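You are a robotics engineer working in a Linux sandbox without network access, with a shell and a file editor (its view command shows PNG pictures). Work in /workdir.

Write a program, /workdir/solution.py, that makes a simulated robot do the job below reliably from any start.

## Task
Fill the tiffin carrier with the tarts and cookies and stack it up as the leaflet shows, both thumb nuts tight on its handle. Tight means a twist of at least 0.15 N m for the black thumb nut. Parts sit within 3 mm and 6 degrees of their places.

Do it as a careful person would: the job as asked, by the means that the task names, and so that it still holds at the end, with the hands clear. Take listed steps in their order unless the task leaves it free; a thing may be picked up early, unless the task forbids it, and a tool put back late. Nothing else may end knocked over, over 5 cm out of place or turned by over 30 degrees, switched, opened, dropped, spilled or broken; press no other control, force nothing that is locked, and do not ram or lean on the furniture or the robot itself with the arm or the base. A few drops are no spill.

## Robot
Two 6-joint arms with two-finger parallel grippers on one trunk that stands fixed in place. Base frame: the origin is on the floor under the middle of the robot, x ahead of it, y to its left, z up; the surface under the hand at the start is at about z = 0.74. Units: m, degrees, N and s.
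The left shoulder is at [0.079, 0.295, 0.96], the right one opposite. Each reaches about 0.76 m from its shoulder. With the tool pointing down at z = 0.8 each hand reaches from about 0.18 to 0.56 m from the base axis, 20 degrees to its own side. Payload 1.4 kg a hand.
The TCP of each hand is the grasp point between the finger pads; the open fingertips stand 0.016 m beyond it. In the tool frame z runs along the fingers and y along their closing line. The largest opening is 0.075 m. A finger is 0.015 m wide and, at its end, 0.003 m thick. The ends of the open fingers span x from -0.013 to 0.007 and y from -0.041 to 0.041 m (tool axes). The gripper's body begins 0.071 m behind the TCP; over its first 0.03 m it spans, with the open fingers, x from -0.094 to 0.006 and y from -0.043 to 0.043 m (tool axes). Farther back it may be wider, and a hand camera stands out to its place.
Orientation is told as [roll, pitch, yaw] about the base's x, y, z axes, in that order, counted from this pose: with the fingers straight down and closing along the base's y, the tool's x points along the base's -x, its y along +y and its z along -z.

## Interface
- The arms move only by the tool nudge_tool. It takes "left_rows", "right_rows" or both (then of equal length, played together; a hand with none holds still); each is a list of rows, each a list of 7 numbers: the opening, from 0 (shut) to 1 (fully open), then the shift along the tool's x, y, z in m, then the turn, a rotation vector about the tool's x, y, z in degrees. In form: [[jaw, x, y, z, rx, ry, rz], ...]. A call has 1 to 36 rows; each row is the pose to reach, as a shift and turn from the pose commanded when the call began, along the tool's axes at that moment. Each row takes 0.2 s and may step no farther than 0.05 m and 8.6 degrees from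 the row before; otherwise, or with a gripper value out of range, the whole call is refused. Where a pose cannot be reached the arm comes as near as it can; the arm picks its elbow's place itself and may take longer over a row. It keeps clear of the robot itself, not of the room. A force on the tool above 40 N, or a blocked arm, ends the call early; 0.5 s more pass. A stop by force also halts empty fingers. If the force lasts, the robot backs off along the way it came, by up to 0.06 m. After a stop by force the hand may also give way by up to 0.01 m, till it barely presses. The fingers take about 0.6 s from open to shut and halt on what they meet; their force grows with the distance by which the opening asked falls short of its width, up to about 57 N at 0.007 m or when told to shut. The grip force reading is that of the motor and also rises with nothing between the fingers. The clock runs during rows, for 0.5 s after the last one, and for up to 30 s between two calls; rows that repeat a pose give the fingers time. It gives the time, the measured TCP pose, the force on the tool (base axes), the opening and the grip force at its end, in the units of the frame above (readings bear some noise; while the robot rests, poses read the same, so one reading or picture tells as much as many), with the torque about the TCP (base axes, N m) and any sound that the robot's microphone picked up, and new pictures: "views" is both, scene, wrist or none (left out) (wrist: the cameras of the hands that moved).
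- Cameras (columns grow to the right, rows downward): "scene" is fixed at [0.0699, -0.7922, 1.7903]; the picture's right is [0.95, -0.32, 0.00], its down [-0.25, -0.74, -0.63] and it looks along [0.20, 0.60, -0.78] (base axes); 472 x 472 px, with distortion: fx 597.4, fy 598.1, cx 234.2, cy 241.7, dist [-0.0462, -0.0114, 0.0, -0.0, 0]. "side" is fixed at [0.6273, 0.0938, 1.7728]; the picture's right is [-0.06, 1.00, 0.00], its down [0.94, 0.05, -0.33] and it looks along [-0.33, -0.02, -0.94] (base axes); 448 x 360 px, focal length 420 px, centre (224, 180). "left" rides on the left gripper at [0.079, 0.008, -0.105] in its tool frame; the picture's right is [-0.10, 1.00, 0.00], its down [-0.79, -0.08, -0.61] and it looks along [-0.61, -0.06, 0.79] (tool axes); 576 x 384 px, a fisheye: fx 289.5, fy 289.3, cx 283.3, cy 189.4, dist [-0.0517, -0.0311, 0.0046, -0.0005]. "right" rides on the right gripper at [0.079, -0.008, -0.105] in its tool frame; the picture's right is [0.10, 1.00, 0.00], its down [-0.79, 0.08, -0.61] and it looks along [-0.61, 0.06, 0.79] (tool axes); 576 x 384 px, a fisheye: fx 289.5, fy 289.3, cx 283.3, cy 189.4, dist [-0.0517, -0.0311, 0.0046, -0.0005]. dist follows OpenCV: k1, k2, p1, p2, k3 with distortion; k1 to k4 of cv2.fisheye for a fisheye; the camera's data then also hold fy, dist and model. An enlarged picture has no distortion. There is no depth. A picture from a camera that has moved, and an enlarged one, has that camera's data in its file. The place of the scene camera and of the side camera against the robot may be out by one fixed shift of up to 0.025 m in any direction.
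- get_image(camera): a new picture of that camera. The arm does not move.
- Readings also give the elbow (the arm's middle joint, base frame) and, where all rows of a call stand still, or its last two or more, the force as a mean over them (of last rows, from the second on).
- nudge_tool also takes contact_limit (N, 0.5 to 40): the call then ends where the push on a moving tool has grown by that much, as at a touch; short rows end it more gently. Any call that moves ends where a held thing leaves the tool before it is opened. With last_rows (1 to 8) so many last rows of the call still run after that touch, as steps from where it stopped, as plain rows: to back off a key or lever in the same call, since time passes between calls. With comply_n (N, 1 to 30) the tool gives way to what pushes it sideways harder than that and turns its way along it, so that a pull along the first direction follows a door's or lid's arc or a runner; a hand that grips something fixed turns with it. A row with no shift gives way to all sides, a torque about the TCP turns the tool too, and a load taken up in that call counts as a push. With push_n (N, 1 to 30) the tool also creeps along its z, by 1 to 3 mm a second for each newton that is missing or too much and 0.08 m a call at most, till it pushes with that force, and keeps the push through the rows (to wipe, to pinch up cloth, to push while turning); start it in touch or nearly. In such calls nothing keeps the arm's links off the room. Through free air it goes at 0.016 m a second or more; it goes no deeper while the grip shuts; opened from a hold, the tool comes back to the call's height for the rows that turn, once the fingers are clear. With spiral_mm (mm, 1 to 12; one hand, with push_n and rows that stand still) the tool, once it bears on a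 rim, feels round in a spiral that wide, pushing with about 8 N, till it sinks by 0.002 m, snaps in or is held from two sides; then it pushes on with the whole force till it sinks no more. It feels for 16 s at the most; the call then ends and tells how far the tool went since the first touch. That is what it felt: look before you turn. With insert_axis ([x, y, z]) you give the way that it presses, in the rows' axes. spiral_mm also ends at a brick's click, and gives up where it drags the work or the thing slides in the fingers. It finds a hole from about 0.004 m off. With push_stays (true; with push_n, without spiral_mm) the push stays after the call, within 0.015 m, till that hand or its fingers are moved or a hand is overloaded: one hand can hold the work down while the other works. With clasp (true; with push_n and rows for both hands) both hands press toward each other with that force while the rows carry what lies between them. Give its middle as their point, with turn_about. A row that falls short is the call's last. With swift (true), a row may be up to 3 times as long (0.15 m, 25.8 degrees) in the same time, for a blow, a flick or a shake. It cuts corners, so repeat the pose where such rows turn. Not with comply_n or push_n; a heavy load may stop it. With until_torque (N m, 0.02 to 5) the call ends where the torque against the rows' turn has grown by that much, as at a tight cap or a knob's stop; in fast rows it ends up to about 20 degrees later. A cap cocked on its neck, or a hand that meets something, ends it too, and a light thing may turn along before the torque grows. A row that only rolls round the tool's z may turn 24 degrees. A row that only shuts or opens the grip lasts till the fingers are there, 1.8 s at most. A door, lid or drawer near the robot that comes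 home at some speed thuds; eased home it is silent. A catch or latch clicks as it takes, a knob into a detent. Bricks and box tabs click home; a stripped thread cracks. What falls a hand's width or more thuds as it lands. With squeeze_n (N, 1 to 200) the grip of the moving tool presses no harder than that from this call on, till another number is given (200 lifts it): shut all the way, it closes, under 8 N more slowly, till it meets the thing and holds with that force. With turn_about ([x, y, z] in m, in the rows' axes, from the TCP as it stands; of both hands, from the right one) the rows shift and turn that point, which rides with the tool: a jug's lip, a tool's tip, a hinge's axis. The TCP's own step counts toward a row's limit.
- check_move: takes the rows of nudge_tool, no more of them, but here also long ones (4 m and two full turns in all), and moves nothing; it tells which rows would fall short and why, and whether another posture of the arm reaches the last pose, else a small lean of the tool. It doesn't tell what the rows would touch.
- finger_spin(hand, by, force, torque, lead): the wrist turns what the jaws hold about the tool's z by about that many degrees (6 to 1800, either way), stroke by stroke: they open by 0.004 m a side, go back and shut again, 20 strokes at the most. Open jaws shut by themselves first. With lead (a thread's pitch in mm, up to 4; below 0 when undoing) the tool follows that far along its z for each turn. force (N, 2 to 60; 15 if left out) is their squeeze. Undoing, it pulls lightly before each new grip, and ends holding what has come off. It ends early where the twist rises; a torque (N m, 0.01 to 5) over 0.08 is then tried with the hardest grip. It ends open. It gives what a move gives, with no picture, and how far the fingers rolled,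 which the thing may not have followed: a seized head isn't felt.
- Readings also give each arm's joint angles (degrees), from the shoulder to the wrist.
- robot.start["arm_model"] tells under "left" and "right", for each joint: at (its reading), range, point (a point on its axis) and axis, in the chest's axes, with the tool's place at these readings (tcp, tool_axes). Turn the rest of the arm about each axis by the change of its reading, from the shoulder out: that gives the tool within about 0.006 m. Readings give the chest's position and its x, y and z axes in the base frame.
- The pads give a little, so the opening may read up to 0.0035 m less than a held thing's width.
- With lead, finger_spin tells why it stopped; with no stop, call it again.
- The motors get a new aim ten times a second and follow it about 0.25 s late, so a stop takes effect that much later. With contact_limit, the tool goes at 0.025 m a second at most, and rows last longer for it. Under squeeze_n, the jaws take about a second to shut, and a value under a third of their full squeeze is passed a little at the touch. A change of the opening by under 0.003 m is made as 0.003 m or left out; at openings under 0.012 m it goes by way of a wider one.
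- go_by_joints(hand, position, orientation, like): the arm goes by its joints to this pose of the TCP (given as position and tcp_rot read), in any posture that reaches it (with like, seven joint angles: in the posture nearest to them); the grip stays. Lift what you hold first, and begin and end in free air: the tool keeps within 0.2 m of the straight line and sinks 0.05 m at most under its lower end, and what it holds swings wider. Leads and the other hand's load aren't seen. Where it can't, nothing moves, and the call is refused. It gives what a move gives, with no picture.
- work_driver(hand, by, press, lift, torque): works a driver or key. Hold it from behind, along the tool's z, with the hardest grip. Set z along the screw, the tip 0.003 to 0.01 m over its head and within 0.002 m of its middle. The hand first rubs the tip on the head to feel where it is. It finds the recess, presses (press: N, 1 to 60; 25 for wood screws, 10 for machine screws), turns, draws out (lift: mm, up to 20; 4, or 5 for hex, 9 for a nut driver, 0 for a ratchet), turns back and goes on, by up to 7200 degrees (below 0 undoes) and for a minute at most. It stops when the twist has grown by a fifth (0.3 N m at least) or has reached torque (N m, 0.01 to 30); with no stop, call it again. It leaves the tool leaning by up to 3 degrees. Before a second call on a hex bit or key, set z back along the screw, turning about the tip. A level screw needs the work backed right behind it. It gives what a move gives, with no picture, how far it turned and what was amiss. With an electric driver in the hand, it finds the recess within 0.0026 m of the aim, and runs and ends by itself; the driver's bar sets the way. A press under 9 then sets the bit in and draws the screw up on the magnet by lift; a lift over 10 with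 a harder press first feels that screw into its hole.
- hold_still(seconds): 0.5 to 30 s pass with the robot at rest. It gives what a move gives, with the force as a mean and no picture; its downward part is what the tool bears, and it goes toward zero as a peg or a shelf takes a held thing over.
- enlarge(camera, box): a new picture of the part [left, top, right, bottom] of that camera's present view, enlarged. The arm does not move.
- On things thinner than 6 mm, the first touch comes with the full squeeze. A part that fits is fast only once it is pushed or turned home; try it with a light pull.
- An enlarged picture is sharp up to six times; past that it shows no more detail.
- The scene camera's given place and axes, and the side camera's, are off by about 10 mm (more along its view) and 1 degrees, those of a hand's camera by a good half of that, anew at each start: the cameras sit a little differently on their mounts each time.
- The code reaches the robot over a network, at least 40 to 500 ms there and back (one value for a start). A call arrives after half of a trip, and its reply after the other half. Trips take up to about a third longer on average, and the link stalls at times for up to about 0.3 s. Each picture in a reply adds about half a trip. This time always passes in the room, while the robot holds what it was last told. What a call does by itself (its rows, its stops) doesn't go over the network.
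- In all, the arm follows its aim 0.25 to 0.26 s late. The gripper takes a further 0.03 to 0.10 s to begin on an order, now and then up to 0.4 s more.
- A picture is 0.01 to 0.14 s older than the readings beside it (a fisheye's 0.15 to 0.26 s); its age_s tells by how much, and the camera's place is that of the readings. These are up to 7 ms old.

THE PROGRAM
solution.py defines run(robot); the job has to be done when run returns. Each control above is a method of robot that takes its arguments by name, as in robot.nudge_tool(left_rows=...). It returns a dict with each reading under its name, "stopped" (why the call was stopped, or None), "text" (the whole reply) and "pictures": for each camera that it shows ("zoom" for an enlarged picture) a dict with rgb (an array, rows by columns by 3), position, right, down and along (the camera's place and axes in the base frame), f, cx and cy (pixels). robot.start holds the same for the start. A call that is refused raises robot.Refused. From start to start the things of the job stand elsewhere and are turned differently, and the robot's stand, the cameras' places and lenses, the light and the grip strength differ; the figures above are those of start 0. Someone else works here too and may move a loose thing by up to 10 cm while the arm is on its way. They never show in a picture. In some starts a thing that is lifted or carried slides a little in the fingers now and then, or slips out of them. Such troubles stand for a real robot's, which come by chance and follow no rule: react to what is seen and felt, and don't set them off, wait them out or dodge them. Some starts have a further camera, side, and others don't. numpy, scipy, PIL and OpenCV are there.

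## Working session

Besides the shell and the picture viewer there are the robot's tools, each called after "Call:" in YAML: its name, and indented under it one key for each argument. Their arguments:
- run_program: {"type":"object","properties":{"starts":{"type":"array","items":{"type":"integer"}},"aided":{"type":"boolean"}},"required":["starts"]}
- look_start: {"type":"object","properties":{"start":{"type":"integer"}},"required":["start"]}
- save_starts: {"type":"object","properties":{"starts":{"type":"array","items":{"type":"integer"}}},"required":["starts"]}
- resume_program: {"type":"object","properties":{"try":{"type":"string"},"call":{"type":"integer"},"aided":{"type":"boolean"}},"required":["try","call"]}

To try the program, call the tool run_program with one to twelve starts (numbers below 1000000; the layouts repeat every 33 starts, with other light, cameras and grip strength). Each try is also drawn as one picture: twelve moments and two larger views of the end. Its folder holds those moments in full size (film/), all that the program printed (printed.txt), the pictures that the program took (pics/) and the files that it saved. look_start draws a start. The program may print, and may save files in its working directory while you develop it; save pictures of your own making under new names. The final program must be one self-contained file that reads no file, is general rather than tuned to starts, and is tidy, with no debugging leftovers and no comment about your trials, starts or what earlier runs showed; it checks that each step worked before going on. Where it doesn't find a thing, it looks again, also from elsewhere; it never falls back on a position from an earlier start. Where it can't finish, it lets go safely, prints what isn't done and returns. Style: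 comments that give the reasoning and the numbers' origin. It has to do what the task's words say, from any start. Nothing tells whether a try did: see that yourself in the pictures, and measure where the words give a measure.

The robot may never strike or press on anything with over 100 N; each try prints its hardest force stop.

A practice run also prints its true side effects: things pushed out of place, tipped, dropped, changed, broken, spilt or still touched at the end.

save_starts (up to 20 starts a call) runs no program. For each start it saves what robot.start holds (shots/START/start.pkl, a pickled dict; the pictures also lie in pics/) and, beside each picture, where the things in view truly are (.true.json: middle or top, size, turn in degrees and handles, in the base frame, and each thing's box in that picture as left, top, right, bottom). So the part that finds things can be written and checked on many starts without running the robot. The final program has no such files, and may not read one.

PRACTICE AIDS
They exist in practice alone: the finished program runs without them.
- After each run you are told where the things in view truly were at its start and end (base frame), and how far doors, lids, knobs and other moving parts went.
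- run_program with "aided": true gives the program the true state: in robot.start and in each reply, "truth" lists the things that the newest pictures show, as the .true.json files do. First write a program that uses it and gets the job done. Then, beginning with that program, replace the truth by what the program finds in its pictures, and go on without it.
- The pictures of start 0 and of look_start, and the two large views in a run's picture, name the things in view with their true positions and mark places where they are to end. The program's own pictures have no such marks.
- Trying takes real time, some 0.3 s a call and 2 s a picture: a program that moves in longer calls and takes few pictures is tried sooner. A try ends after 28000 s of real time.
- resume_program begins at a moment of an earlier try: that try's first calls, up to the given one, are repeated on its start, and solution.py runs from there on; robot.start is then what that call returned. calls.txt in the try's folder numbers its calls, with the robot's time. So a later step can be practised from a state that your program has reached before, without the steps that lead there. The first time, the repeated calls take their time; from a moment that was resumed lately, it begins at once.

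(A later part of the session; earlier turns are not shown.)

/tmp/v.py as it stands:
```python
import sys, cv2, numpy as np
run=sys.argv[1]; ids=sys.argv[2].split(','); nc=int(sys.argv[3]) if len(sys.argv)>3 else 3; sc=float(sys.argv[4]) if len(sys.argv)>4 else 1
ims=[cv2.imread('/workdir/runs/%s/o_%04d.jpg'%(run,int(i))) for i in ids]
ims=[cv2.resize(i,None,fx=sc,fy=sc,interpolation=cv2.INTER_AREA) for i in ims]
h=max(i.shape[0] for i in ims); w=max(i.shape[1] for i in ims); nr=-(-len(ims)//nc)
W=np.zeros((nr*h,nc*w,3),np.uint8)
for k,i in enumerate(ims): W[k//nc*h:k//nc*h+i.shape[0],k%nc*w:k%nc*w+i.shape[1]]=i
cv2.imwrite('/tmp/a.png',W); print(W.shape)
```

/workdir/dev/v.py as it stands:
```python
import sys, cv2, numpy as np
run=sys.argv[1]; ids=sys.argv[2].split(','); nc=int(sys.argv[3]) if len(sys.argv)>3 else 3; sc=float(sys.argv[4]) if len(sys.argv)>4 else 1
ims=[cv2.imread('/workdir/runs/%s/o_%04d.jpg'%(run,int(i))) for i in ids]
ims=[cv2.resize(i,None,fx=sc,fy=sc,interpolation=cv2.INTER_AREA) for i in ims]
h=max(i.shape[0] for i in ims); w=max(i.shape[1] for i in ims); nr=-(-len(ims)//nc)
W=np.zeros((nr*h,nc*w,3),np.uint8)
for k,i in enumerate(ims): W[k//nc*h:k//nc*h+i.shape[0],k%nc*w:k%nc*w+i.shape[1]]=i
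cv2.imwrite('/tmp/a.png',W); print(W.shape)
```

```bash
cd /workdir; cat src/c_view.py; cat dev/hook1.py dev/x15.py; cat build.sh
```

```text
# ---------------------------------------------------------------------------------------------
# Pictures, and fitting shapes to their edges.
# ---------------------------------------------------------------------------------------------
def reported_camera(picture):
    T = shift(*picture["position"])
    axes = np.array([picture["right"], picture["down"], picture["along"]], float).T
    T[:3, :3] = Rotation.from_matrix(axes).as_matrix()
    return T


def past_beam(eye, points):
    """Which points the robot's beam leaves in sight."""
    way, x, z = eye - points, points[..., 0], points[..., 2]
    return np.all([(eye[2] < level) | (z > level) | (way[..., 0] * (level - z) > way[..., 2] * (BEAM_FACE - x))
                   for level in BEAM_LEVELS], 0)


class View:
    """A picture of a hand's camera (plain fisheye or enlarged) with the camera's pose T."""

    def __init__(self, picture, T):
        self.rgb, self.T = np.asarray(picture["rgb"]), T
        self.f = np.array([picture["f"], picture.get("fy", picture["f"])])
        self.centre = np.array([picture["cx"], picture["cy"]]) - 0.5  # pixel middles at whole numbers
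        self.dist = picture["dist"] if picture.get("model") == "fisheye" else None
        self.size = np.array(self.rgb.shape[1::-1])
        # On a log scale an edge is as strong in shade as in light.
        self.log = np.log(self.rgb.astype(np.float32) + 14)
        self.blocked = np.zeros(self.rgb.shape[:2], np.uint8)
        self.edge_maps = {}

    @property
    def eye(self):
        return self.T[:3, 3]

    def bend(self, angle):
        t, k = np.minimum(angle, 1.35) ** 2, self.dist
        return 1 + t * (k[0] + t * (k[1] + t * (k[2] + t * k[3])))

    def project(self, points):
        v = (np.asarray(points) - self.eye) @ self.T[:3, :3]
        if self.dist is None:
            return v[..., :2] / np.maximum(v[..., 2:], 1e-4) * self.f + self.centre
        out = np.hypot(v[..., :1], v[..., 1:2]) + 1e-12
        angle = np.arctan2(out, v[..., 2:])
        return v[..., :2] / out * angle * self.bend(angle) * self.f + self.centre

    def rays(self, pixels):
        x = (np.asarray(pixels, float) - self.centre) / self.f
        if self.dist is None:
            v = unit(np.concatenate([x, np.ones_like(x[..., :1])], -1))
        else:
            angle = out = norm(x)[..., None] + 1e-12
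            for _ in range(15):
                angle = out / self.bend(angle)
            v = np.concatenate([x / out * np.sin(angle), np.cos(angle)], -1)
        return v @ self.T[:3, :3].T

    def on_level(self, pixels, z):
        way = self.rays(pixels)
        return self.eye + way * (z - self.eye[2]) / np.minimum(way[..., 2:], -1e-3)

    def shows(self, points, margin=3):
        """Which points are inside the picture and not behind the hand or the robot's beam."""
        u, way = self.project(points), self.eye - points
        ok = ((u > margin) & (u < self.size - 1 - margin)).all(-1)
        ok &= way @ self.T[:3, 2] < -0.5 * norm(way)  # the lens's rim is smeared
        ok &= past_beam(self.eye, points)
        u = np.where(ok[..., None], u, 0).astype(int)
        return ok & (self.blocked[u[..., 1], u[..., 0]] == 0)

    def block(self, corners, grow=2):
        """Mark a convex thing as hiding what is behind it."""
        t = np.linspace(0, 0.5, 3)[:, None, None, None]
        P = (corners[:, None] * t + corners[None] * (1 - t)).reshape(-1, 3)
        outline = cv2.convexHull(np.clip(self.project(P), -4000, 4000).astype(np.int32))
        cv2.fillConvexPoly(self.blocked, outline, 1)
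        cv2.polylines(self.blocked, [outline], True, 1, 2 * grow + 1)

    def sample(self, image, pixels):
        u = np.asarray(pixels, np.float32).reshape(len(pixels), -1, 2)
        out = cv2.remap(image, u[..., 0], u[..., 1], cv2.INTER_LINEAR, borderMode=cv2.BORDER_REPLICATE)
        return out.reshape(pixels.shape[:-1] + image.shape[2:])

    def pixel_motion(self, points):
        """How each point's pixel moves per metre along x, y and z: N x 2 x 3."""
        u = self.project(points)
        return np.stack([(self.project(points + d) - u) / 1e-5 for d in np.eye(3) * 1e-5], -1)

    def edge_map(self, blur):
        """For 8 directions across an edge, how clearly (0 to 255) each pixel lies on such an edge."""
        blur = round(max(1.0, blur) * 2) / 2
        if blur not in self.edge_maps:
            smooth = cv2.GaussianBlur(self.log, (0, 0), blur)
            gx, gy = (cv2.Sobel(smooth, -1, *d) * (blur * 2.5 / 8) for d in ((1, 0), (0, 1)))
            xx, xy, yy = (gx * gx).sum(2), (gx * gy).sum(2), (gy * gy).sum(2)
            maps = []
            for a in np.arange(8) * np.pi / 8:
                c, s = math.cos(a), math.sin(a)
                across = np.maximum(xx * c * c + 2 * xy * c * s + yy * s * s, 0)
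                along = np.maximum(xx + yy - across, 0)
                step = np.maximum(np.sqrt(across) - np.sqrt(along), 0)
                maps.append((255 * step / (step + 0.12) + 0.5).astype(np.uint8))
            self.edge_maps[blur] = np.array(maps)
        return self.edge_maps[blur]

    def find_edges(self, pixels, normals, reach):
        """From each pixel, the distance along its normal to the likeliest edge, and how clear that is."""
        step = np.maximum(reach / 10, 0.5)[:, None]
        k = np.arange(-12, 13)
        tangents = normals[:, ::-1] * [1, -1]
        line_ = pixels[:, None] + (k * step)[..., None] * normals[:, None]
        profile = np.mean([self.sample(self.log, line_ + o * tangents[:, None]) for o in (-2, -1, 0, 1, 2)], 0)
        rise = norm(profile[:, 2:] - profile[:, :-2])
        inner = rise[:, 1:-1]
        clear = inner / (inner + 0.08) * ((inner > rise[:, :-2]) & (inner >= rise[:, 2:]))
        best = (clear * np.exp(-2 * (k[2:-2] * step / reach[:, None]) ** 2)).argmax(1)
        rows = np.arange(len(pixels))
        a, b, c = rise[rows, best], rise[rows, best + 1], rise[rows, best + 2]
        between = np.clip(0.5 * (a - c) / np.minimum(a - 2 * b + c, -1e-6), -0.5, 0.5)
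        return (k[2:-2][best] + between) * step[:, 0], np.clip(clear[rows, best] * 1.5 - 0.3, 0, 1)


class Thing:
    def __init__(self, name, kind, T, shape=None):
        self.name, self.kind, self.T = name, kind, T
        self.shape = shape or SHAPES[kind]
        self.doubt = 0.0  # how unlike its name it looked from afar
        self.small = kind in ("pastry", "nut")
        self.examined = not self.small and kind != "tier" and lean(T) < 4  # whether its name and the way it lies are sure

    def at(self, T):
        return Thing(self.name, self.kind, T, self.shape)

    @property
    def middle(self):
        return apply(self.T, self.shape.middle)

    def balls(self):
        return moved_balls(self.T, self.shape.balls)

    def corners(self, grow=0.0):
        return apply(self.T, grid(*zip(self.shape.low - grow, self.shape.high + grow)))

    def outline(self, view, others=(), spacing=3.0):
        """The edge points that the view shows, with their directions, in the thing's own frame."""
        eye = apply(inv(self.T), view.eye)
        X, along = self.shape.edges(eye)
        world = apply(self.T, X)
        keep = np.flatnonzero(view.shows(world))
        if len(keep):
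            walked = np.cumsum(np.r_[0, np.minimum(norm(np.diff(view.project(world[keep]), axis=0)), spacing)])
            keep = keep[np.unique(walked // (spacing * 0.999), return_index=True)[1]]
            keep = keep[~self.shape.hides(X[keep], eye)]
        for other in others:
            keep = keep[~other.shape.hides(apply(inv(other.T), world[keep]), apply(inv(other.T), view.eye))]
        return X[keep], along[keep]

    def outlines(self, views, others=()):
        found = [(view, self.outline(view, others)) for view in views]
        return [(view, outline) for view, outline in found if len(outline[0]) >= 4]


def project_outline(view, T, outline, pivot):
    """Pixels, normals, pixels per metre, and the pixels' motion (N x 2 x 6) as the thing moves about pivot."""
    X = apply(T, outline[0])
    motion = view.pixel_motion(X)
    tangents = unit(np.einsum("nij,nj->ni", motion, outline[1] @ T[:3, :3].T))
    normals = tangents[:, ::-1] * [-1, 1]
    turning = np.cross((X - pivot)[:, None], motion) * math.radians(1)
    scale = norm(np.einsum("nij,ni->nj", motion, normals))
    return view.project(X), normals, scale, np.concatenate([motion, turning], -1)


def edge_equations(view, T, outline, pivot, reach):
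    """Weighted equations A d = b that pull an outline onto the edges within reach, and each point's support."""
    pixels, normals, scale, motion = project_outline(view, T, outline, pivot)
    reach_px = np.maximum(reach * scale, 1.5)
    offset, clear = view.find_edges(pixels, normals, reach_px)
    noise = 0.5 + 0.25 * MM * scale  # half a pixel, and a quarter mm for the shapes' sizes
    weight = np.sqrt(clear / (1 + (offset / (0.4 * reach_px)) ** 2)) / noise
    support = clear * np.exp(-0.5 * (offset / noise) ** 2)
    return np.einsum("ni,nij->nj", normals, motion) * weight[:, None], offset * weight, support


def search(T, outlines, pivot, steps, blur, keep=3):
    """Of the candidate moves (rows of six) about pivot, the few that put the outlines best on edges, with their scores."""
    total, count = np.zeros(len(steps), np.float32), 0
    for view, outline in outlines:
        few = slice(None, None, 1 + len(outline[0]) // 260)
        pixels, normals, scale, motion = project_outline(view, T, (outline[0][few], outline[1][few]), pivot)
        maps = view.edge_map(blur * np.median(scale))
        direction = np.round(np.arctan2(normals[:, 1], normals[:, 0]) * 8 / np.pi).astype(int) % 8
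        for i in range(0, len(steps), 1000):
            u = (steps[i:i + 1000] @ motion.reshape(-1, 6).T).reshape(-1, len(pixels), 2) + pixels + 0.5
            u = np.clip(u, 0, view.size - 1).astype(np.int32)
            total[i:i + 1000] += maps[direction, u[..., 1], u[..., 0]].sum(1) / 255
        count += len(pixels)
    best = []
    size = np.r_[1, 1, 1, [math.radians(0.05)] * 3]  # a degree moves a point 50 mm out by 0.9 mm
    while len(best) < keep and total.max() > 0:
        best.append((steps[total.argmax()], total.max() / count))
        total[norm((steps - best[-1][0]) * size) < 4 * blur] = 0
    return best


def moved(T, pivot, d):
    """T after the move d about the point pivot."""
    return shift(*(pivot + d[:3])) @ turn(*d[3:]) @ shift(*-pivot) @ T


def refine(T, outlines, prior, spread, middle, reaches):
    """Pull a pose onto the edges; prior and spread say where it is expected and how surely."""
    support = np.zeros(1)
    for reach in reaches:
        pivot = apply(T, middle)
        parts = [edge_equations(view, T, outline, pivot, reach * MM) for view, outline in outlines]
        A, b, support = (np.concatenate(p) for p in zip(*parts))
        back = gap(T @ shift(*middle), prior @ shift(*middle))
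        # Neighbouring points err alike, so four of them count as one.
        d = np.linalg.solve(A.T @ A / 4 + np.diag(1 / spread ** 2), A.T @ b / 4 + back / spread ** 2)
        T = moved(T, pivot, d)
    return T, float(support.mean())


def fit(thing, views, spread, others=(), steps=None, blur=0.7 * MM):
    """The thing's pose in these views and the share (0 to 1) of its outline that edges bear out.

    spread holds the expected errors of thing.T (three shifts, three turns); steps are the moves to try first.
    """
    spread, middle = np.array(spread, float), thing.shape.middle
    seen = thing.outlines(views, others)
    if sum(len(o[0]) for _, o in seen) < 16:
        return thing.T, 0.0
    starts = [np.zeros(6)] + ([] if steps is None else [d for d, _ in search(thing.T, seen, thing.middle, steps, blur)])
    tries = [refine(moved(thing.T, thing.middle, d), seen, thing.T, spread, middle, (2, 1.4, 1)) for d in starts]
    T = max(tries, key=lambda t: t[1])[0]
    seen = thing.at(T).outlines(views, others)
    if not seen:
        return thing.T, 0.0
    return refine(T, seen, thing.T, spread, middle, (1.4, 1, 0.7, 0.7))


def steps_around(view, point, across, deep, step, yaw=0.0, yaw_step=1.5):
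    """Candidate moves: fine across the line of sight, coarse along it, and turns about the vertical."""
    sight = unit(point - view.eye)
    right = unit(np.cross(sight, view.T[:3, 1]))
    g = grid(span(across, step), span(across, step), span(deep, 3 * step), span(yaw, yaw_step))
    return np.c_[g[:, :3] @ np.array([right, np.cross(sight, right), sight]), np.zeros((len(g), 2)), g[:, 3]]


# ---- development only: logging and checkpoints ----
import os, glob, builtins
VERBOSE = False
RESUME = None
LOG = open('log.txt', 'w')
def log(*a): builtins.print(*a, file=LOG); LOG.flush()
_print = builtins.print
def print(*a, **k): log(*a)
def f1(x): return ' '.join('%.1f' % v for v in np.ravel(x))
CUR = {}
def make(robot):
    if RESUME:
        J, n, start = pickle.load(open(RESUME, 'rb')); spy = Spy(robot, start, n)
        for a in J.arms: a.robot = spy; a.take(robot.start)
    else:
        J = Job(Spy(robot))
    CUR['J'] = J; return J
def checkpoint(J):
    spy = J.arms[0].robot; keep = [(a.robot, a.reply) for a in J.arms]
    for a in J.arms: a.robot = None; a.reply = None
    try: open('ck_%04d.pkl' % spy.n, 'wb').write(dumps((J, spy.n, spy.start)))
    finally:
        for a, (r, q) in zip(J.arms, keep): a.robot = r; a.reply = q
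import io, sys, types
_mod = types.ModuleType('sol'); sys.modules['sol'] = _mod
for _k, _c in list(globals().items()):
    if isinstance(_c, type) and _c.__module__ == Thing.__module__ and _k != 'Thing': _c.__module__ = 'sol'; setattr(_mod, _k, _c)
Thing.__module__ = 'sol'; _mod.Thing = Thing
dumps = pickle.dumps
def N(): return CUR['J'].arms[0].robot.n
_fit = fit
def fit(thing, views, spread, others=(), steps=None, blur=0.7 * MM):
    T, s = _fit(thing, views, spread, others, steps, blur); CUR['fit'] = T, s; return T, s
_refit = refit
def refit(thing, view, spread, steps, others=(), least=SEEN):
    T0 = thing.T; ok = _refit(thing, view, spread, steps, others, least); T, s = CUR['fit']
    log('   %d fit %s %.2f d %s%s' % (N(), thing.name, s, f1(d6(T0, T)), '' if ok else '  FAILED'))
    tr = CUR['J'].arms[0].robot.last.get('truth'); C = CUR['J'].carrier
    if tr and thing.kind == 'pastry':
        tr = tr['things'] if isinstance(tr, dict) else tr
        base = [t for t in tr if 'base' in t['name']]; m = apply(T, [0, 0, .0107])
        if base: CUR['base'] = np.array(base[0]['centre']) - [0, 0, .063]
        if 'base' in CUR and norm(m[:2] - pos(C.T)[:2]) < .07:
            e = min(((m - pos(C.T)) - (np.array(t['centre']) - CUR['base']) for t in tr), key=norm); w = unit(m - view.eye)
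            log('        vs truth %s along %.1f' % (f1(e * 1000), e @ w * 1000))
    view.drawn = getattr(view, 'drawn', []) + [thing.at(T)]
    overlay(view, view.drawn[-3:], '%04d' % N())
    return ok
_examine = examine
def examine(thing, view, others=()):
    t0 = time.time(); r = _examine(thing, view, others); overlay(view, [r[0]], '%04d' % N())
    d = dict(view.__dict__, arm=types.SimpleNamespace(table_tint=view.arm.table_tint), edge_maps={}, log=None, drawn=[])
    open('e_%04d_%d.pkl' % (N(), len(glob.glob('e_%04d*' % N()))), 'wb').write(dumps((thing, d, others, r)))
    log('   %d examine %s doubt %.2f -> %s lean %.0f score %.2f lead %.2f d %s (%.1fs)' % (N(), thing.name, thing.doubt, r[0].name, lean(r[0].T), r[1], r[2], f1((r[0].middle - thing.middle) * 1000), time.time() - t0)); return r
_examine_large = examine_large
def examine_large(thing, view, others=()):
    r = _examine_large(thing, view, others); overlay(view, [r[0]], '%04d' % N())
    log('   %d examine %s lean %.0f score %.2f lead %.2f d %s' % (N(), thing.name, lean(r[0].T), r[1], r[2], f1(d6(thing.T, r[0].T)))); return r
def wrap_method(cls, name, before=None, after=None):
    f = getattr(cls, name)
    def g(s, *a, **k):
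        if before: before(s, *a, **k)
        t0 = time.time(); r = f(s, *a, **k); CUR['dt'] = time.time() - t0
        if after: after(s, r, *a, **k)
        return r
    setattr(cls, name, g)
_follow = Arm.follow
def follow(a, path, *p, **k):
    r = _follow(a, path, *p, **k); d = d6(path[-1] @ shift(*TIP), a.T @ shift(*TIP))
    CALLS.write('      follow %s off %s\n' % ('shake' if k.get('shake') else '', f1(d))); return r
Arm.follow = follow
def yt(T): return 'yaw %.0f tilt %.0f' % (heading(np.cross(T[:3, 1], UP)), math.degrees(math.atan2(T[:3, 2] @ unit(np.cross(T[:3, 1], UP)), -T[2, 2])))
wrap_method(Handler, 'pick', lambda s, t, m: log(' %d pick %s at %s lean %.0f %s cost %.1f %s -> %s' % (N(), t.name, f1(pos(t.T) * 1000), lean(t.T), m.arm.side, m.cost, yt(m.start @ m.grasp.T), m.end is not None and '%s lean %.0f %s' % (f1(pos(m.end) * 1000), lean(m.end), yt(m.end @ m.grasp.T)))))
wrap_method(Arm, 'grip', None, lambda a, r, o, *p, **k: log('   %d grip %.1f -> %.1f F %.1f' % (N(), o * 1000, a.width * 1000, a.reply[a.side + '_grip_force'])))
wrap_method(Handler, 'refit_load', None, lambda s, r, a, v, *p, **k: log('      in hand', f1(d6(inv(a.grasp.T), a.held))))
wrap_method(Stacker, 'misses', None, lambda s, r, t, p: log('      misses', f1(r * 1000)))
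def inside_truth(J):
    tr = J.arms[0].robot.last.get('truth')
    if not tr: return ''
    tr = tr['things'] if isinstance(tr, dict) else tr
    base = [t for t in tr if 'base' in t['name']]
    if not base: return 'no base of %d' % len(tr)
    B = inv(flat(base[0]['centre'], base[0]['yaw'])); P = [apply(B, t['centre']) * 1000 for t in tr if 'tart' in t['name'] or 'cookie' in t['name']]
    return 'TRUE base %s %s offs %s' % (base[0]['centre'][:2], base[0]['yaw'], f1([norm(abs(p[:2]) - 22.3) for p in P if norm(p[:2]) < 55]))
wrap_method(Fastener, 'look_at_nut', None, lambda s, r, a, o: log('      nut %s %.2f carrier %s %s' % (o.side, s.nuts[o] * 1000, f1(p6(s.carrier.T)), inside_truth(s))))
wrap_method(Stacker, 'look_at_work', None, lambda s, r, a: a.load.kind != 'pastry' and log('      ', inside_truth(s)))
wrap_method(Job, 'stroke_poses', None, lambda s, r, a, m: CUR.__setitem__('stroke', '%s %s .. %s' % (a.side, yt(r[0]), yt(r[-1]))))
wrap_method(Job, 'straddle', None, lambda s, r, a, *m: log('    stroke', CUR['stroke']))
_tw = Job.twist
def twist(arm): r = _tw(arm); log('      twist %s %.3f w %.1f %s F %s' % (arm.side, r, arm.width * 1000, yt(arm.T), f1(arm.reply[arm.side + '_ft_force']))); return r
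Job.twist = staticmethod(twist)
wrap_method(Room, 'take_stock', None, lambda s, r, f: log(' stock', f1(p6(s.carrier.T)[[0, 1, 5]]), '; '.join('%s %s %.2f' % (t.name, f1(pos(t.T) * 1000), t.doubt) for t in s.loose)))
wrap_method(Handler, 'let_go', lambda s, a: a.load.kind == 'pastry' and s.in_carrier(a.load) and log('      SET %s %s %s' % (a.load.name, f1(pos(inv(s.carrier.T) @ a.load.T) * 1000), yt(a.T))))
wrap_method(Job, 'put_in', None, lambda s, r, *a: s.filling and log('      AFTER', f1(pos(s.filling[-1]) * 1000)))
for _n in ('put_in', 'stack', 'review', 'start_nut', 'run_down', 'seat_base', 'first_survey', 'recover', 'tighten'):
    wrap_method(Job, _n, (lambda n: lambda s, *a, **k: (checkpoint(s) if n != 'first_survey' else 0, log('=====', n, [x for x in a if isinstance(x, str)], N())))(_n))
wrap_method(Job, 'review', None, lambda s, r, *a: log('   filling', ' | '.join(f1(pos(T) * 1000) for T in s.filling), ' off:', ' | '.join(f1(pos(inv(s.carrier.T) @ t.T) * 1000) for t in s.loose if s.in_carrier(t))))
def print(*a, **k):
    log(*a)
    if str(a[0]).startswith(('Setback', 'Not done', 'The carrier')): _print(N(), *a)
def run(robot):
    job, troubles = make(robot), (Failed, robot.Refused, ValueError, IndexError)
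    if globals().get('BEFORE'): BEFORE(job)
    job.do(troubles)
    job.withdraw(troubles)
    undone = [words for words, _ in job.open_steps()]
    print("Not done: %s." % ", ".join(undone) if undone else "The carrier is filled and stacked, and both nuts are tight.")
#!/bin/bash
# build.sh [dev files...]: solution.py = src/*.py + the given development files
cd /workdir; cat src/*.py "$@" > solution.py; python -c "import ast;ast.parse(open('/workdir/solution.py').read())"
```

```bash
cd /workdir; sed -n '1,75p' runs/049_start141/log.txt | cut -c1-170
```

```text
===== first_survey [] 0
 stock 483.9 88.0 87.3 yellow 357.3 254.2 740.0 0.00; pink 493.8 402.9 740.0 0.00; green 290.1 457.6 740.0 0.00; lid 541.5 259.7 740.0 0.00; handle 379.6 92.2 740.0 0.00;
===== seat_base [] 41
 41 pick handle at 379.6 92.2 740.0 lean 0 right cost 7.9 yaw 99 tilt 32 -> 572.0 40.0 740.0 lean 0 yaw 30 tilt 32
   45 fit handle 0.65 d -4.9 3.5 5.6 0.2 0.2 -0.3
   50 fit handle 0.75 d 0.3 -1.8 1.5 0.2 0.6 0.2
   53 grip 0.0 -> 15.9 F 60.0
   56 fit handle 0.75 d 1.4 -0.4 -0.8 0.2 -1.5 -0.0
      in hand 0.3 -1.5 0.1 1.3 0.0 -0.9
   61 fit handle 0.74 d -0.1 -0.3 -0.2 -0.6 0.0 0.1
      in hand 0.6 -1.7 0.1 1.7 0.3 -1.2
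   63 grip 26.0 -> 26.1 F 0.1
 64 pick base at 483.9 88.0 740.0 lean 0 left cost 1.9 yaw -3 tilt 20 -> 372.0 88.0 740.0 lean 0 yaw 0 tilt 20
   69 fit base 0.63 d -0.3 0.4 2.8 -0.2 -0.2 0.1
   72 fit base 0.63 d 0.6 0.6 0.2 -0.2 -0.2 0.2
   74 grip 0.0 -> 5.5 F 60.2
   76 fit base 0.57 d 1.2 1.1 -0.4 0.6 -0.1 0.2
      in hand -0.6 1.4 0.7 -0.6 -0.1 -0.2
   80 fit base 0.54 d 0.0 0.1 -0.3 0.3 -0.0 0.5
      in hand -0.5 1.5 1.1 -1.1 -0.1 -0.6
   82 grip 17.0 -> 17.7 F 0.6
   85 fit base 0.63 d 3.4 -3.1 2.8 -0.2 -0.0 -1.3
===== stack ['green'] 85
 85 pick green at 290.1 457.6 740.0 lean 0 left cost 1.9 yaw -5 tilt -0 -> 375.4 85.0 750.8 lean 0 yaw -1 tilt 0
   88 examine green lean 0 score 0.76 lead 0.20 d -0.1 1.4 1.3 0.2 0.1 -0.1
 88 pick green at 290.0 459.0 741.3 lean 0 left cost 1.7 yaw -5 tilt -0 -> 375.4 85.0 750.8 lean 0 yaw -1 tilt 0
   90 fit green 0.75 d -0.3 0.4 0.0 0.2 0.1 0.1
   92 fit green 0.74 d 0.2 -0.3 -0.2 0.1 0.0 -0.2
   95 grip 0.0 -> 2.3 F 60.1
   97 fit green 0.74 d -0.0 0.1 -0.0 0.0 -0.2 0.2
      in hand -1.0 0.1 -0.1 0.1 -0.3 0.0
   101 fit base 0.53 d -0.7 0.2 1.6 0.4 -0.3 0.5
   101 fit green 0.76 d -0.2 0.0 0.1 -0.0 0.1 -0.1
      in hand -0.8 0.1 -0.3 0.1 -0.2 0.1
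       
   105 fit base 0.48 d -1.9 -1.9 1.4 -0.3 -0.1 -0.3
   105 fit green 0.76 d -0.0 -0.0 0.0 -0.0 0.1 -0.0
      in hand -0.8 0.1 -0.3 0.1 -0.1 0.1
       
      misses 0.1 -1.4 2.0 0.1 -2.2 0.5
   108 fit base 0.50 d -0.0 0.7 2.1 0.0 -0.1 -0.6
   108 fit green 0.76 d 0.0 0.0 -0.0 -0.0 -0.0 0.0
      in hand -0.8 0.1 -0.3 0.1 -0.2 0.1
       
      misses 0.1 1.1 0.0 0.1 -1.0 0.9
   111 fit base 0.52 d 0.0 -0.0 0.2 -0.1 -0.3 -0.2
   111 fit green 0.76 d -0.0 0.0 0.0 0.0 0.0 0.1
      in hand -0.8 0.1 -0.3 0.1 -0.1 0.0
       
      misses -0.9 -0.6 2.7 -0.9 -1.3 2.5
   113 fit base 0.52 d -0.6 -0.5 3.7 -0.4 0.1 0.2
   113 fit green 0.76 d 0.0 -0.0 0.0 -0.0 -0.0 -0.0
      in hand -0.8 0.1 -0.3 0.2 -0.1 0.1
       
      misses -0.2 -0.1 -7.7 -0.2 -0.4 -8.3
   117 fit base 0.53 d 0.2 -0.6 -0.9 -0.2 -0.1 0.2
   117 fit green 0.76 d 0.0 -0.1 -0.0 -0.2 0.0 -0.0
      in hand -0.8 0.1 -0.3 0.4 -0.1 0.1
       
      misses 0.1 -0.7 -8.9 0.1 -0.3 -8.3
  [118 nudge_tool] stopped in row 6 (left hand): the force on the tool changed by as much as was asked; the commanded pose now lies on the row's line, as far along as the
   119 fit base 0.51 d 0.7 0.9 -2.3 -0.2 -0.2 -0.3
   119 fit green 0.76 d 0.1 -0.0 0.1 -0.0 -0.4 0.0
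      in hand -0.9 0.0 -0.4 0.4 -0.5 0.1
       
  [120 nudge_tool] stopped in row 5 (left hand): the force on the tool changed by as much as was asked; the commanded pose now lies on the row's line, as far along as the
   121 fit base 0.49 d -1.2 -0.8 0.7 -0.2 -0.2 -0.1
   121 fit green 0.74 d -0.0 -0.0 -0.1 -0.1 0.0 -0.0
      in hand -0.9 0.0 -0.3 0.5 -0.5 0.1
       
  [122 nudge_tool] stopped in row 6 (left hand): the force on the tool changed by as much as was asked; the commanded pose now lies on the row's line, as far along as the
   123 fit base 0.47 d 0.5 0.2 -0.2 -0.2 -0.3 -0.1
   123 fit green 0.74 d 0.0 -0.0 -0.0 -0.0 -0.0 0.0
      in hand -0.9 0.0 -0.3 0.5 -0.5 0.1
       
```

```bash
cd /workdir; for s in 138 139 142 145 146 148 151 152 156 160 163; do echo "== $s"; awk '/===== stack \[.green/{f=1} f&&/===== put_in/{exit} f' runs/049_start$s/log.txt | grep -E "fit base" | awk '{printf "%s[%s z%s] ", $1,$4,$8} END{print ""}'; done
```

```text
== 138
57[0.53 z3.6] 63[0.51 z-0.6] 66[0.52 z-0.3] 69[0.52 z-0.1] 71[0.52 z-0.4] 73[0.51 z-0.0] 75[0.60 z1.2] 79[0.65 z0.8] 79[0.60 z0.1] 
== 139
61[0.60 z2.6] 66[0.57 z1.0] 69[0.60 z0.1] 72[0.62 z0.2] 74[0.61 z-0.0] 76[0.63 z-0.1] 78[0.73 z-0.5] 82[0.71 z0.3] 82[0.70 z-0.3] 
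== 142
99[0.76 z-0.9] 104[0.74 z0.8] 108[0.75 z0.1] 110[0.76 z-0.5] 112[0.75 z-0.0] 114[0.79 z-0.7] 118[0.77 z0.5] 118[0.77 z-0.4] 
== 145
75[0.59 z-1.5] 81[0.57 z1.3] 83[0.61 z0.7] 85[0.55 z-0.3] 87[0.70 z-2.3] 91[0.71 z2.0] 91[0.61 z0.1] 
== 146
79[0.72 z0.2] 84[0.70 z0.2] 87[0.70 z0.5] 90[0.68 z-0.9] 92[0.72 z0.4] 98[0.72 z0.3] 103[0.71 z-0.1] 106[0.71 z-0.2] 108[0.72 z-0.2] 110[0.73 z-0.0] 112[0.79 z-0.5] 116[0.77 z-0.0] 116[0.72 z-0.0] 
== 148
100[0.48 z-0.7] 105[0.53 z-0.9] 108[0.56 z-1.2] 111[0.55 z-0.1] 113[0.52 z-0.1] 118[0.52 z-0.3] 120[0.54 z0.1] 122[0.54 z-0.0] 124[0.64 z0.6] 128[0.65 z2.2] 128[0.61 z-0.1] 
== 151
65[0.75 z4.2] 70[0.75 z0.3] 73[0.76 z-0.3] 76[0.74 z0.3] 78[0.75 z-0.3] 80[0.75 z-0.0] 82[0.72 z-0.7] 86[0.81 z0.4] 86[0.79 z-0.0] 
== 152
59[0.65 z0.3] 64[0.70 z0.4] 67[0.65 z-0.1] 70[0.69 z0.1] 72[0.67 z-0.4] 74[0.66 z-0.2] 76[0.67 z-0.5] 80[0.72 z3.4] 80[0.67 z-0.0] 
== 156
61[0.60 z4.2] 66[0.63 z0.7] 68[0.61 z0.2] 70[0.59 z0.2] 72[0.73 z-0.4] 76[0.70 z0.2] 76[0.66 z-0.4] 
== 160
63[0.72 z2.0] 70[0.68 z0.8] 74[0.68 z-0.3] 78[0.70 z-0.1] 81[0.69 z-0.3] 87[0.67 z-0.2] 91[0.68 z0.2] 95[0.69 z-0.5] 98[0.66 z-0.3] 101[0.65 z-0.5] 104[0.79 z0.6] 109[0.74 z0.9] 109[0.74 z0.0] 
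== 163
85[0.55 z-0.6] 92[0.54 z-0.5] 95[0.57 z-1.0] 98[0.55 z0.6] 100[0.54 z-0.6] 106[0.53 z0.8] 109[0.56 z0.1] 111[0.54 z-0.2] 113[0.55 z0.3] 115[0.63 z-0.0] 119[0.67 z1.2] 119[0.62 z-0.2] 
```

```bash
cd /workdir; python dev/v.py 049_start141 101,105,113,117 2 1.0
```

```text
(1152, 1152, 3)
```

View /tmp/a.png

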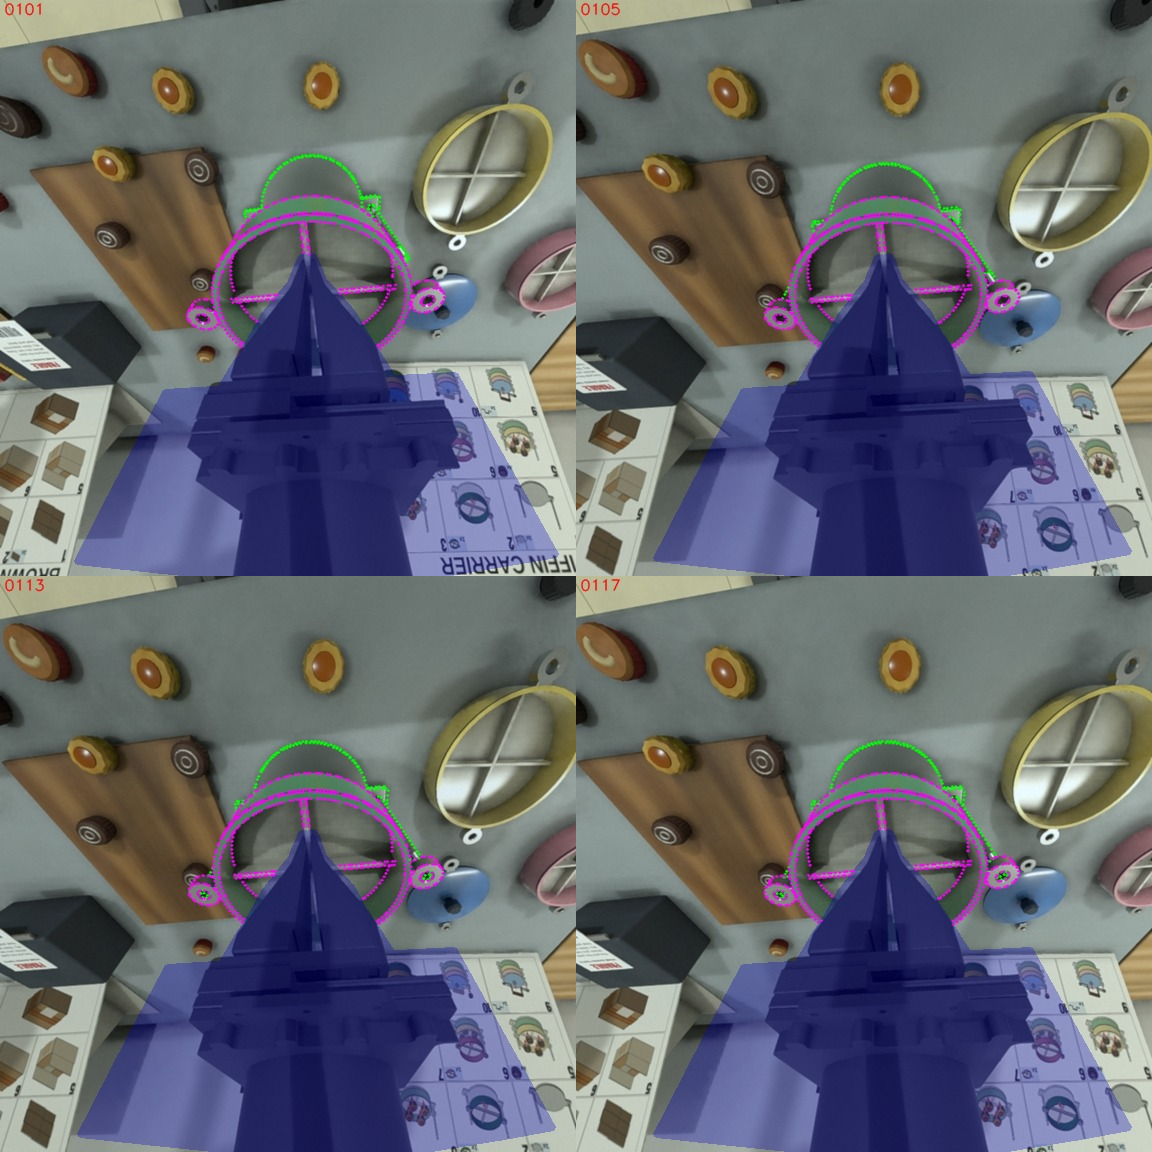

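```bash
cd /workdir; for f in runs/04[3-9]_start*/log.txt; do awk -v F=$f '/=====/{if(n&&st)print F,name,n; st=($2=="stack"); name=$3; n=0} st&&/stopped in row/{n++}' $f; done | sed 's#runs/##; s#/log.txt##' | head -40; echo; for f in runs/04[7-9]_start*/log.txt; do awk -v F=$f '/=====/{if(st)printf "%s ", n; st=($2=="stack"); n=0} st&&/misses/{n++} END{print F}' $f; done
```

```text
043_start69 ['green'] 1
047_start110 ['pink'] 1
047_start122 ['lid'] 1
047_start122 ['lid'] 1
047_start125 ['pink'] 1
047_start125 ['handle'] 1
049_start141 ['green'] 5
049_start152 ['yellow'] 1

7 3 9 7 5 runs/047_start101/log.txt
5 13 14 8 3 runs/047_start102/log.txt
5 9 5 5 3 runs/047_start103/log.txt
4 3 12 5 7 runs/047_start104/log.txt
3 3 11 0 7 3 runs/047_start107/log.txt
6 7 0 0 0 0 0 runs/047_start110/log.txt
10 4 7 5 4 runs/047_start111/log.txt
3 4 32 4 5 5 runs/047_start116/log.txt
3 3 3 0 0 7 4 runs/047_start122/log.txt
3 3 0 3 3 0 7 runs/047_start125/log.txt
4 3 9 runs/047_start126/log.txt
3 3 runs/047_start131/log.txt
runs/048_start0/log.txt
runs/048_start1/log.txt
runs/048_start13/log.txt
runs/048_start15/log.txt
runs/048_start16/log.txt
runs/048_start21/log.txt
runs/048_start23/log.txt
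runs/048_start25/log.txt
runs/048_start3/log.txt
runs/048_start9/log.txt
5 9 5 13 3 runs/049_start138/log.txt
5 4 5 3 5 runs/049_start139/log.txt
5 runs/049_start141/log.txt
4 5 3 6 3 runs/049_start142/log.txt
3 7 3 5 3 runs/049_start145/log.txt
9 4 3 9 5 runs/049_start146/log.txt
7 4 3 3 7 5 runs/049_start148/log.txt
5 4 7 14 5 runs/049_start151/log.txt
5 0 8 13 5 5 runs/049_start152/log.txt
3 3 5 runs/049_start156/log.txt
9 6 5 3 3 runs/049_start160/log.txt
8 0 1 13 5 5 3 runs/049_start163/log.txt
```

```bash
cd /workdir; awk '/^ *51[0-9] /{f=1} f' runs/049_start139/log.txt | grep -v "in hand" | head -70 | cut -c1-170; grep -n "Setback" runs/049_start139/log.txt
```

```text
   511 fit chocolate 0.70 d -2.1 1.0 -0.1 0.1 -0.1 -0.1
   514 fit chocolate 0.00 d 0.0 0.0 0.0 0.0 0.0 0.0  FAILED
Setback with the four chocolate pastries: the chocolate could not be taken.
===== recover [] 515
 stock 442.0 60.0 97.5 pink 516.0 382.0 740.0 0.00; lid 480.0 212.0 740.0 0.00; handle 210.0 102.0 740.0 0.00; nut 206.0 -178.0 740.0 0.09; nut 228.0 -14.0 740.0 0.01; ch
===== review [] 556
   561 fit base 0.76 d -2.1 0.4 4.2 -0.5 -0.3 -0.7
   562 examine chocolate doubt 0.00 -> chocolate lean 1 score 0.77 lead 0.43 d -0.9 -0.0 0.2 (0.7s)
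   562 fit chocolate 0.80 d -0.1 0.1 0.1 -0.3 -0.1 0.0
   563 examine chocolate doubt 0.00 -> chocolate lean 1 score 0.76 lead 0.51 d 1.0 -0.2 -0.0 (0.9s)
   563 fit chocolate 0.77 d 0.1 0.2 0.0 -0.3 0.1 -0.0
   564 examine chocolate doubt 0.00 -> chocolate lean 86 score 0.08 lead 0.05 d -14.3 -6.2 -2.8 (2.0s)
   565 examine chocolate doubt 0.00 -> chocolate lean 1 score 0.77 lead 0.41 d -0.5 -0.4 0.5 (2.5s)
   565 fit chocolate 0.81 d 0.1 0.1 0.0 -0.1 0.2 0.0
   filling -22.2 -21.2 41.8 | -22.4 21.5 41.9 | 22.1 23.1 42.3  off: 
===== put_in ['chocolate'] 565
 565 pick chocolate at 346.0 10.0 740.0 lean 0 left cost 7.5 yaw -57 tilt 20 -> 459.2 85.6 786.1 lean 1 yaw 40 tilt 20
   570 examine chocolate doubt 0.16 -> chocolate lean 82 score 0.46 lead 0.10 d -0.2 0.6 4.8 (0.4s)
   575 examine chocolate doubt 0.16 -> chocolate lean 81 score 0.61 lead 0.24 d -2.3 3.2 7.3 (0.3s)
 575 pick chocolate at 336.7 6.0 756.0 lean 81 left cost 34.2 yaw -132 tilt 22 -> 340.0 60.0 744.4 lean 24 yaw 90 tilt -36
   580 fit chocolate 0.76 d -0.9 1.7 -0.3 0.7 -0.7 0.2
   583 fit chocolate 0.00 d 0.0 0.0 0.0 0.0 0.0 0.0  FAILED
 584 pick chocolate at 335.8 7.7 755.7 lean 80 right cost 1.4 yaw 45 tilt 25 -> False
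   591 examine chocolate doubt 0.00 -> chocolate lean 80 score 0.68 lead 0.23 d 3.4 -0.4 1.7 (0.8s)
 591 pick chocolate at 339.1 7.4 757.3 lean 80 left cost 33.0 yaw -133 tilt 20 -> 340.0 60.0 744.4 lean 24 yaw 90 tilt -36
   597 fit chocolate 0.79 d -1.8 0.7 -0.2 0.2 -0.2 0.1
   600 fit chocolate 0.00 d 0.0 0.0 0.0 0.0 0.0 0.0  FAILED
 601 pick chocolate at 337.4 8.0 757.1 lean 80 right cost 1.4 yaw 45 tilt 25 -> False
   608 examine chocolate doubt 0.00 -> chocolate lean 80 score 0.68 lead 0.26 d 1.5 -0.0 0.1 (0.7s)
 608 pick chocolate at 338.9 8.0 757.2 lean 80 left cost 33.5 yaw -132 tilt 20 -> 340.0 60.0 744.4 lean 24 yaw 90 tilt -36
   614 fit chocolate 0.78 d -1.4 0.5 0.1 0.1 -0.1 -0.1
   618 fit chocolate 0.00 d 0.0 0.0 0.0 0.0 0.0 0.0  FAILED
 619 pick chocolate at 337.5 8.5 757.3 lean 80 right cost 1.4 yaw 45 tilt 25 -> False
   627 examine chocolate doubt 0.00 -> chocolate lean 80 score 0.67 lead 0.21 d 1.6 -1.1 -0.1 (0.4s)
 627 pick chocolate at 339.1 7.4 757.2 lean 80 left cost 32.9 yaw -133 tilt 20 -> 340.0 60.0 744.4 lean 24 yaw 90 tilt -36
   633 fit chocolate 0.75 d -2.2 0.5 -0.5 0.2 -0.3 0.4
   636 fit chocolate 0.00 d 0.0 0.0 0.0 0.0 0.0 0.0  FAILED
 637 pick chocolate at 336.9 7.9 756.7 lean 80 right cost 1.4 yaw 45 tilt 25 -> False
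   644 examine chocolate doubt 0.00 -> chocolate lean 80 score 0.67 lead 0.21 d 2.2 -0.3 0.8 (0.4s)
 644 pick chocolate at 339.0 7.6 757.5 lean 80 left cost 33.1 yaw -133 tilt 20 -> 340.0 60.0 744.4 lean 24 yaw 90 tilt -36
   650 fit chocolate 0.76 d -1.8 0.7 -0.2 0.3 -0.3 0.0
   653 fit chocolate 0.00 d 0.0 0.0 0.0 0.0 0.0 0.0  FAILED
 654 pick chocolate at 337.2 8.3 757.3 lean 80 right cost 1.4 yaw 45 tilt 25 -> False
   661 examine chocolate doubt 0.00 -> chocolate lean 80 score 0.68 lead 0.19 d 2.2 -1.0 -0.4 (1.0s)
 661 pick chocolate at 339.5 7.3 756.9 lean 80 left cost 32.9 yaw -133 tilt 20 -> 340.0 60.0 744.4 lean 24 yaw 90 tilt -36
   667 fit chocolate 0.79 d -2.4 0.9 -0.1 0.1 -0.1 0.3
   670 fit chocolate 0.00 d 0.0 0.0 0.0 0.0 0.0 0.0  FAILED
 671 pick chocolate at 337.1 8.3 756.8 lean 80 right cost 1.4 yaw 45 tilt 25 -> False
   678 examine chocolate doubt 0.00 -> chocolate lean 80 score 0.68 lead 0.24 d 2.5 -1.0 0.3 (0.6s)
 678 pick chocolate at 339.5 7.3 757.1 lean 80 left cost 32.9 yaw -133 tilt 20 -> 340.0 60.0 744.4 lean 24 yaw 90 tilt -36
   684 fit chocolate 0.78 d -2.2 0.8 -0.1 0.1 -0.1 0.2
   687 fit chocolate 0.00 d 0.0 0.0 0.0 0.0 0.0 0.0  FAILED
 688 pick chocolate at 337.4 8.1 757.0 lean 80 right cost 1.4 yaw 45 tilt 25 -> False
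   695 examine chocolate doubt 0.00 -> chocolate lean 80 score 0.67 lead 0.23 d 2.2 -0.7 0.0 (1.9s)
 695 pick chocolate at 339.5 7.4 757.0 lean 80 left cost 32.9 yaw -133 tilt 20 -> 340.0 60.0 744.4 lean 24 yaw 90 tilt -36
   701 fit chocolate 0.75 d -2.2 1.0 0.3 0.4 -0.3 -0.1
   704 fit chocolate 0.00 d 0.0 0.0 0.0 0.0 0.0 0.0  FAILED
Setback with the four chocolate pastries: the chocolate could not be taken.
===== recover [] 705
 stock 441.9 60.4 97.5 pink 516.0 382.0 740.0 0.00; lid 476.0 214.0 740.0 0.00; handle 210.0 102.0 740.0 0.00; nut 208.0 -178.0 740.0 0.09; chocolate 344.0 10.0 740.0 0.1
===== review [] 746
   751 fit base 0.76 d -2.0 0.0 4.0 -0.4 -0.2 -0.6
   752 examine chocolate doubt 0.00 -> chocolate lean 1 score 0.78 lead 0.42 d -1.0 -0.0 0.3 (0.5s)
   752 fit chocolate 0.80 d -0.1 0.0 0.1 -0.3 -0.1 0.0
   753 examine chocolate doubt 0.00 -> chocolate lean 1 score 0.76 lead 0.50 d 1.1 -0.1 0.3 (0.5s)
   753 fit chocolate 0.78 d 0.0 0.1 0.0 -0.3 0.1 0.0
   754 examine chocolate doubt 0.00 -> chocolate lean 84 score 0.06 lead 0.02 d -14.5 -6.5 -2.9 (0.5s)
   755 examine chocolate doubt 0.00 -> chocolate lean 1 score 0.78 lead 0.42 d -0.4 -0.3 0.9 (0.6s)
   755 fit chocolate 0.81 d -0.1 -0.0 0.0 -0.1 0.2 0.0
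   filling -22.2 -21.2 41.8 | -22.5 21.5 41.9 | 22.1 23.1 42.3  off: 
315:Setback with the four chocolate pastries: the chocolate could not be taken.
370:Setback with the four chocolate pastries: the chocolate could not be taken.
424:Setback with the four chocolate pastries: the chocolate could not be taken.
478:Setback with the four chocolate pastries: the chocolate could not be taken.
533:Setback with the four chocolate pastries: the chocolate could not be taken.
587:Setback with the four chocolate pastries: the chocolate could not be taken.
```

```bash
cd /workdir; python dev/v.py 049_start139 580,583 2 1.0; grep -n -E "^(58[0-3]) " runs/049_start139/calls.log | cut -c1-200; sed -n '590,625p' runs/049_start139/log.txt | grep -v "in hand" | cut -c1-150
```

```text
(576, 1152, 3)
664:581 left rows 15 pos [0.3537, 0.0208, 0.7793] rot [-19.0, -18.6, -126.7] F [-0.9, 0.2, -0.8] w 41.8 gf 0.1 
===== review [] 1471
   1476 fit base 0.76 d -2.3 -0.2 4.0 -0.4 -0.2 -0.7
   1477 examine chocolate doubt 0.00 -> chocolate lean 1 score 0.78 lead 0.43 d -1.0 -0.0 0.1 (0.5s)
   1477 fit chocolate 0.79 d -0.0 0.2 0.1 -0.3 -0.0 0.0
   1478 examine chocolate doubt 0.00 -> chocolate lean 1 score 0.76 lead 0.48 d 1.0 -0.2 -0.1 (0.4s)
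   1478 fit chocolate 0.78 d 0.1 0.2 0.0 -0.3 0.1 0.0
   1479 examine chocolate doubt 0.00 -> chocolate lean 82 score 0.05 lead 0.02 d -19.7 -9.5 -0.5 (0.5s)
   1480 examine chocolate doubt 0.00 -> chocolate lean 1 score 0.77 lead 0.39 d -0.5 -0.3 0.5 (0.5s)
   1480 fit chocolate 0.80 d 0.1 0.0 0.0 -0.1 0.2 -0.0
   filling -22.1 -21.2 41.8 | -22.4 21.4 41.9 | 22.2 23.0 42.3  off: 
===== put_in ['chocolate'] 1480
 1480 pick chocolate at 346.0 10.0 740.0 lean 0 left cost 7.5 yaw -57 tilt 20 -> 459.2 85.6 785.9 lean 0 yaw 40 tilt 20
   1485 examine chocolate doubt 0.15 -> chocolate lean 82 score 0.50 lead 0.14 d -0.6 1.0 5.6 (0.3s)
   1490 examine chocolate doubt 0.15 -> chocolate lean 81 score 0.53 lead 0.16 d -2.8 3.3 6.1 (0.3s)
 1490 pick chocolate at 336.3 6.1 754.7 lean 81 right cost 34.4 yaw 46 tilt 24 -> 317.0 -23.0 752.9 lean 82 yaw 45 tilt 23
   1497 fit chocolate 0.75 d 2.8 1.5 2.3 0.9 -0.6 -1.3
   1500 fit chocolate 0.75 d 0.1 0.4 -0.5 0.2 -0.2 0.0
   1504 fit chocolate 0.76 d 0.1 -0.1 -0.2 0.0 -0.0 0.0
   1505 grip 0.0 -> 26.4 F 1.6
   1508 fit chocolate 0.75 d -0.1 -0.7 -0.0 -0.2 -0.4 -0.4
   1511 fit chocolate 0.78 d -0.0 0.0 -0.0 -0.1 -0.3 -0.1
   1513 grip 35.4 -> 35.5 F 0.2
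 1514 pick chocolate at 317.0 -23.0 752.9 lean 82 right cost 1.1 yaw 45 tilt 23 -> False
   1517 examine chocolate doubt 0.00 -> chocolate lean 80 score 0.69 lead 0.22 d -1.5 0.9 4.0 (0.4s)
 1517 pick chocolate at 315.5 -22.1 756.6 lean 80 left cost 19.1 yaw -135 tilt 20 -> 340.0 60.0 744.4 lean 24 yaw 90 tilt -36
   1523 fit chocolate 0.83 d -1.7 -1.7 -0.8 -0.4 0.4 0.1
   1526 fit chocolate 0.82 d -0.3 0.0 -0.4 0.3 -0.3 -0.0
   1530 fit chocolate 0.83 d -0.0 0.0 0.4 0.0 -0.0 -0.3
   1531 grip 0.0 -> 25.2 F 2.2
   1534 fit chocolate 0.83 d -0.1 0.0 1.1 -2.5 -2.2 0.3
   1539 fit chocolate 0.87 d -0.2 -0.1 0.1 -0.2 1.8 -2.3
   1541 grip 35.4 -> 35.3 F 0.1
```

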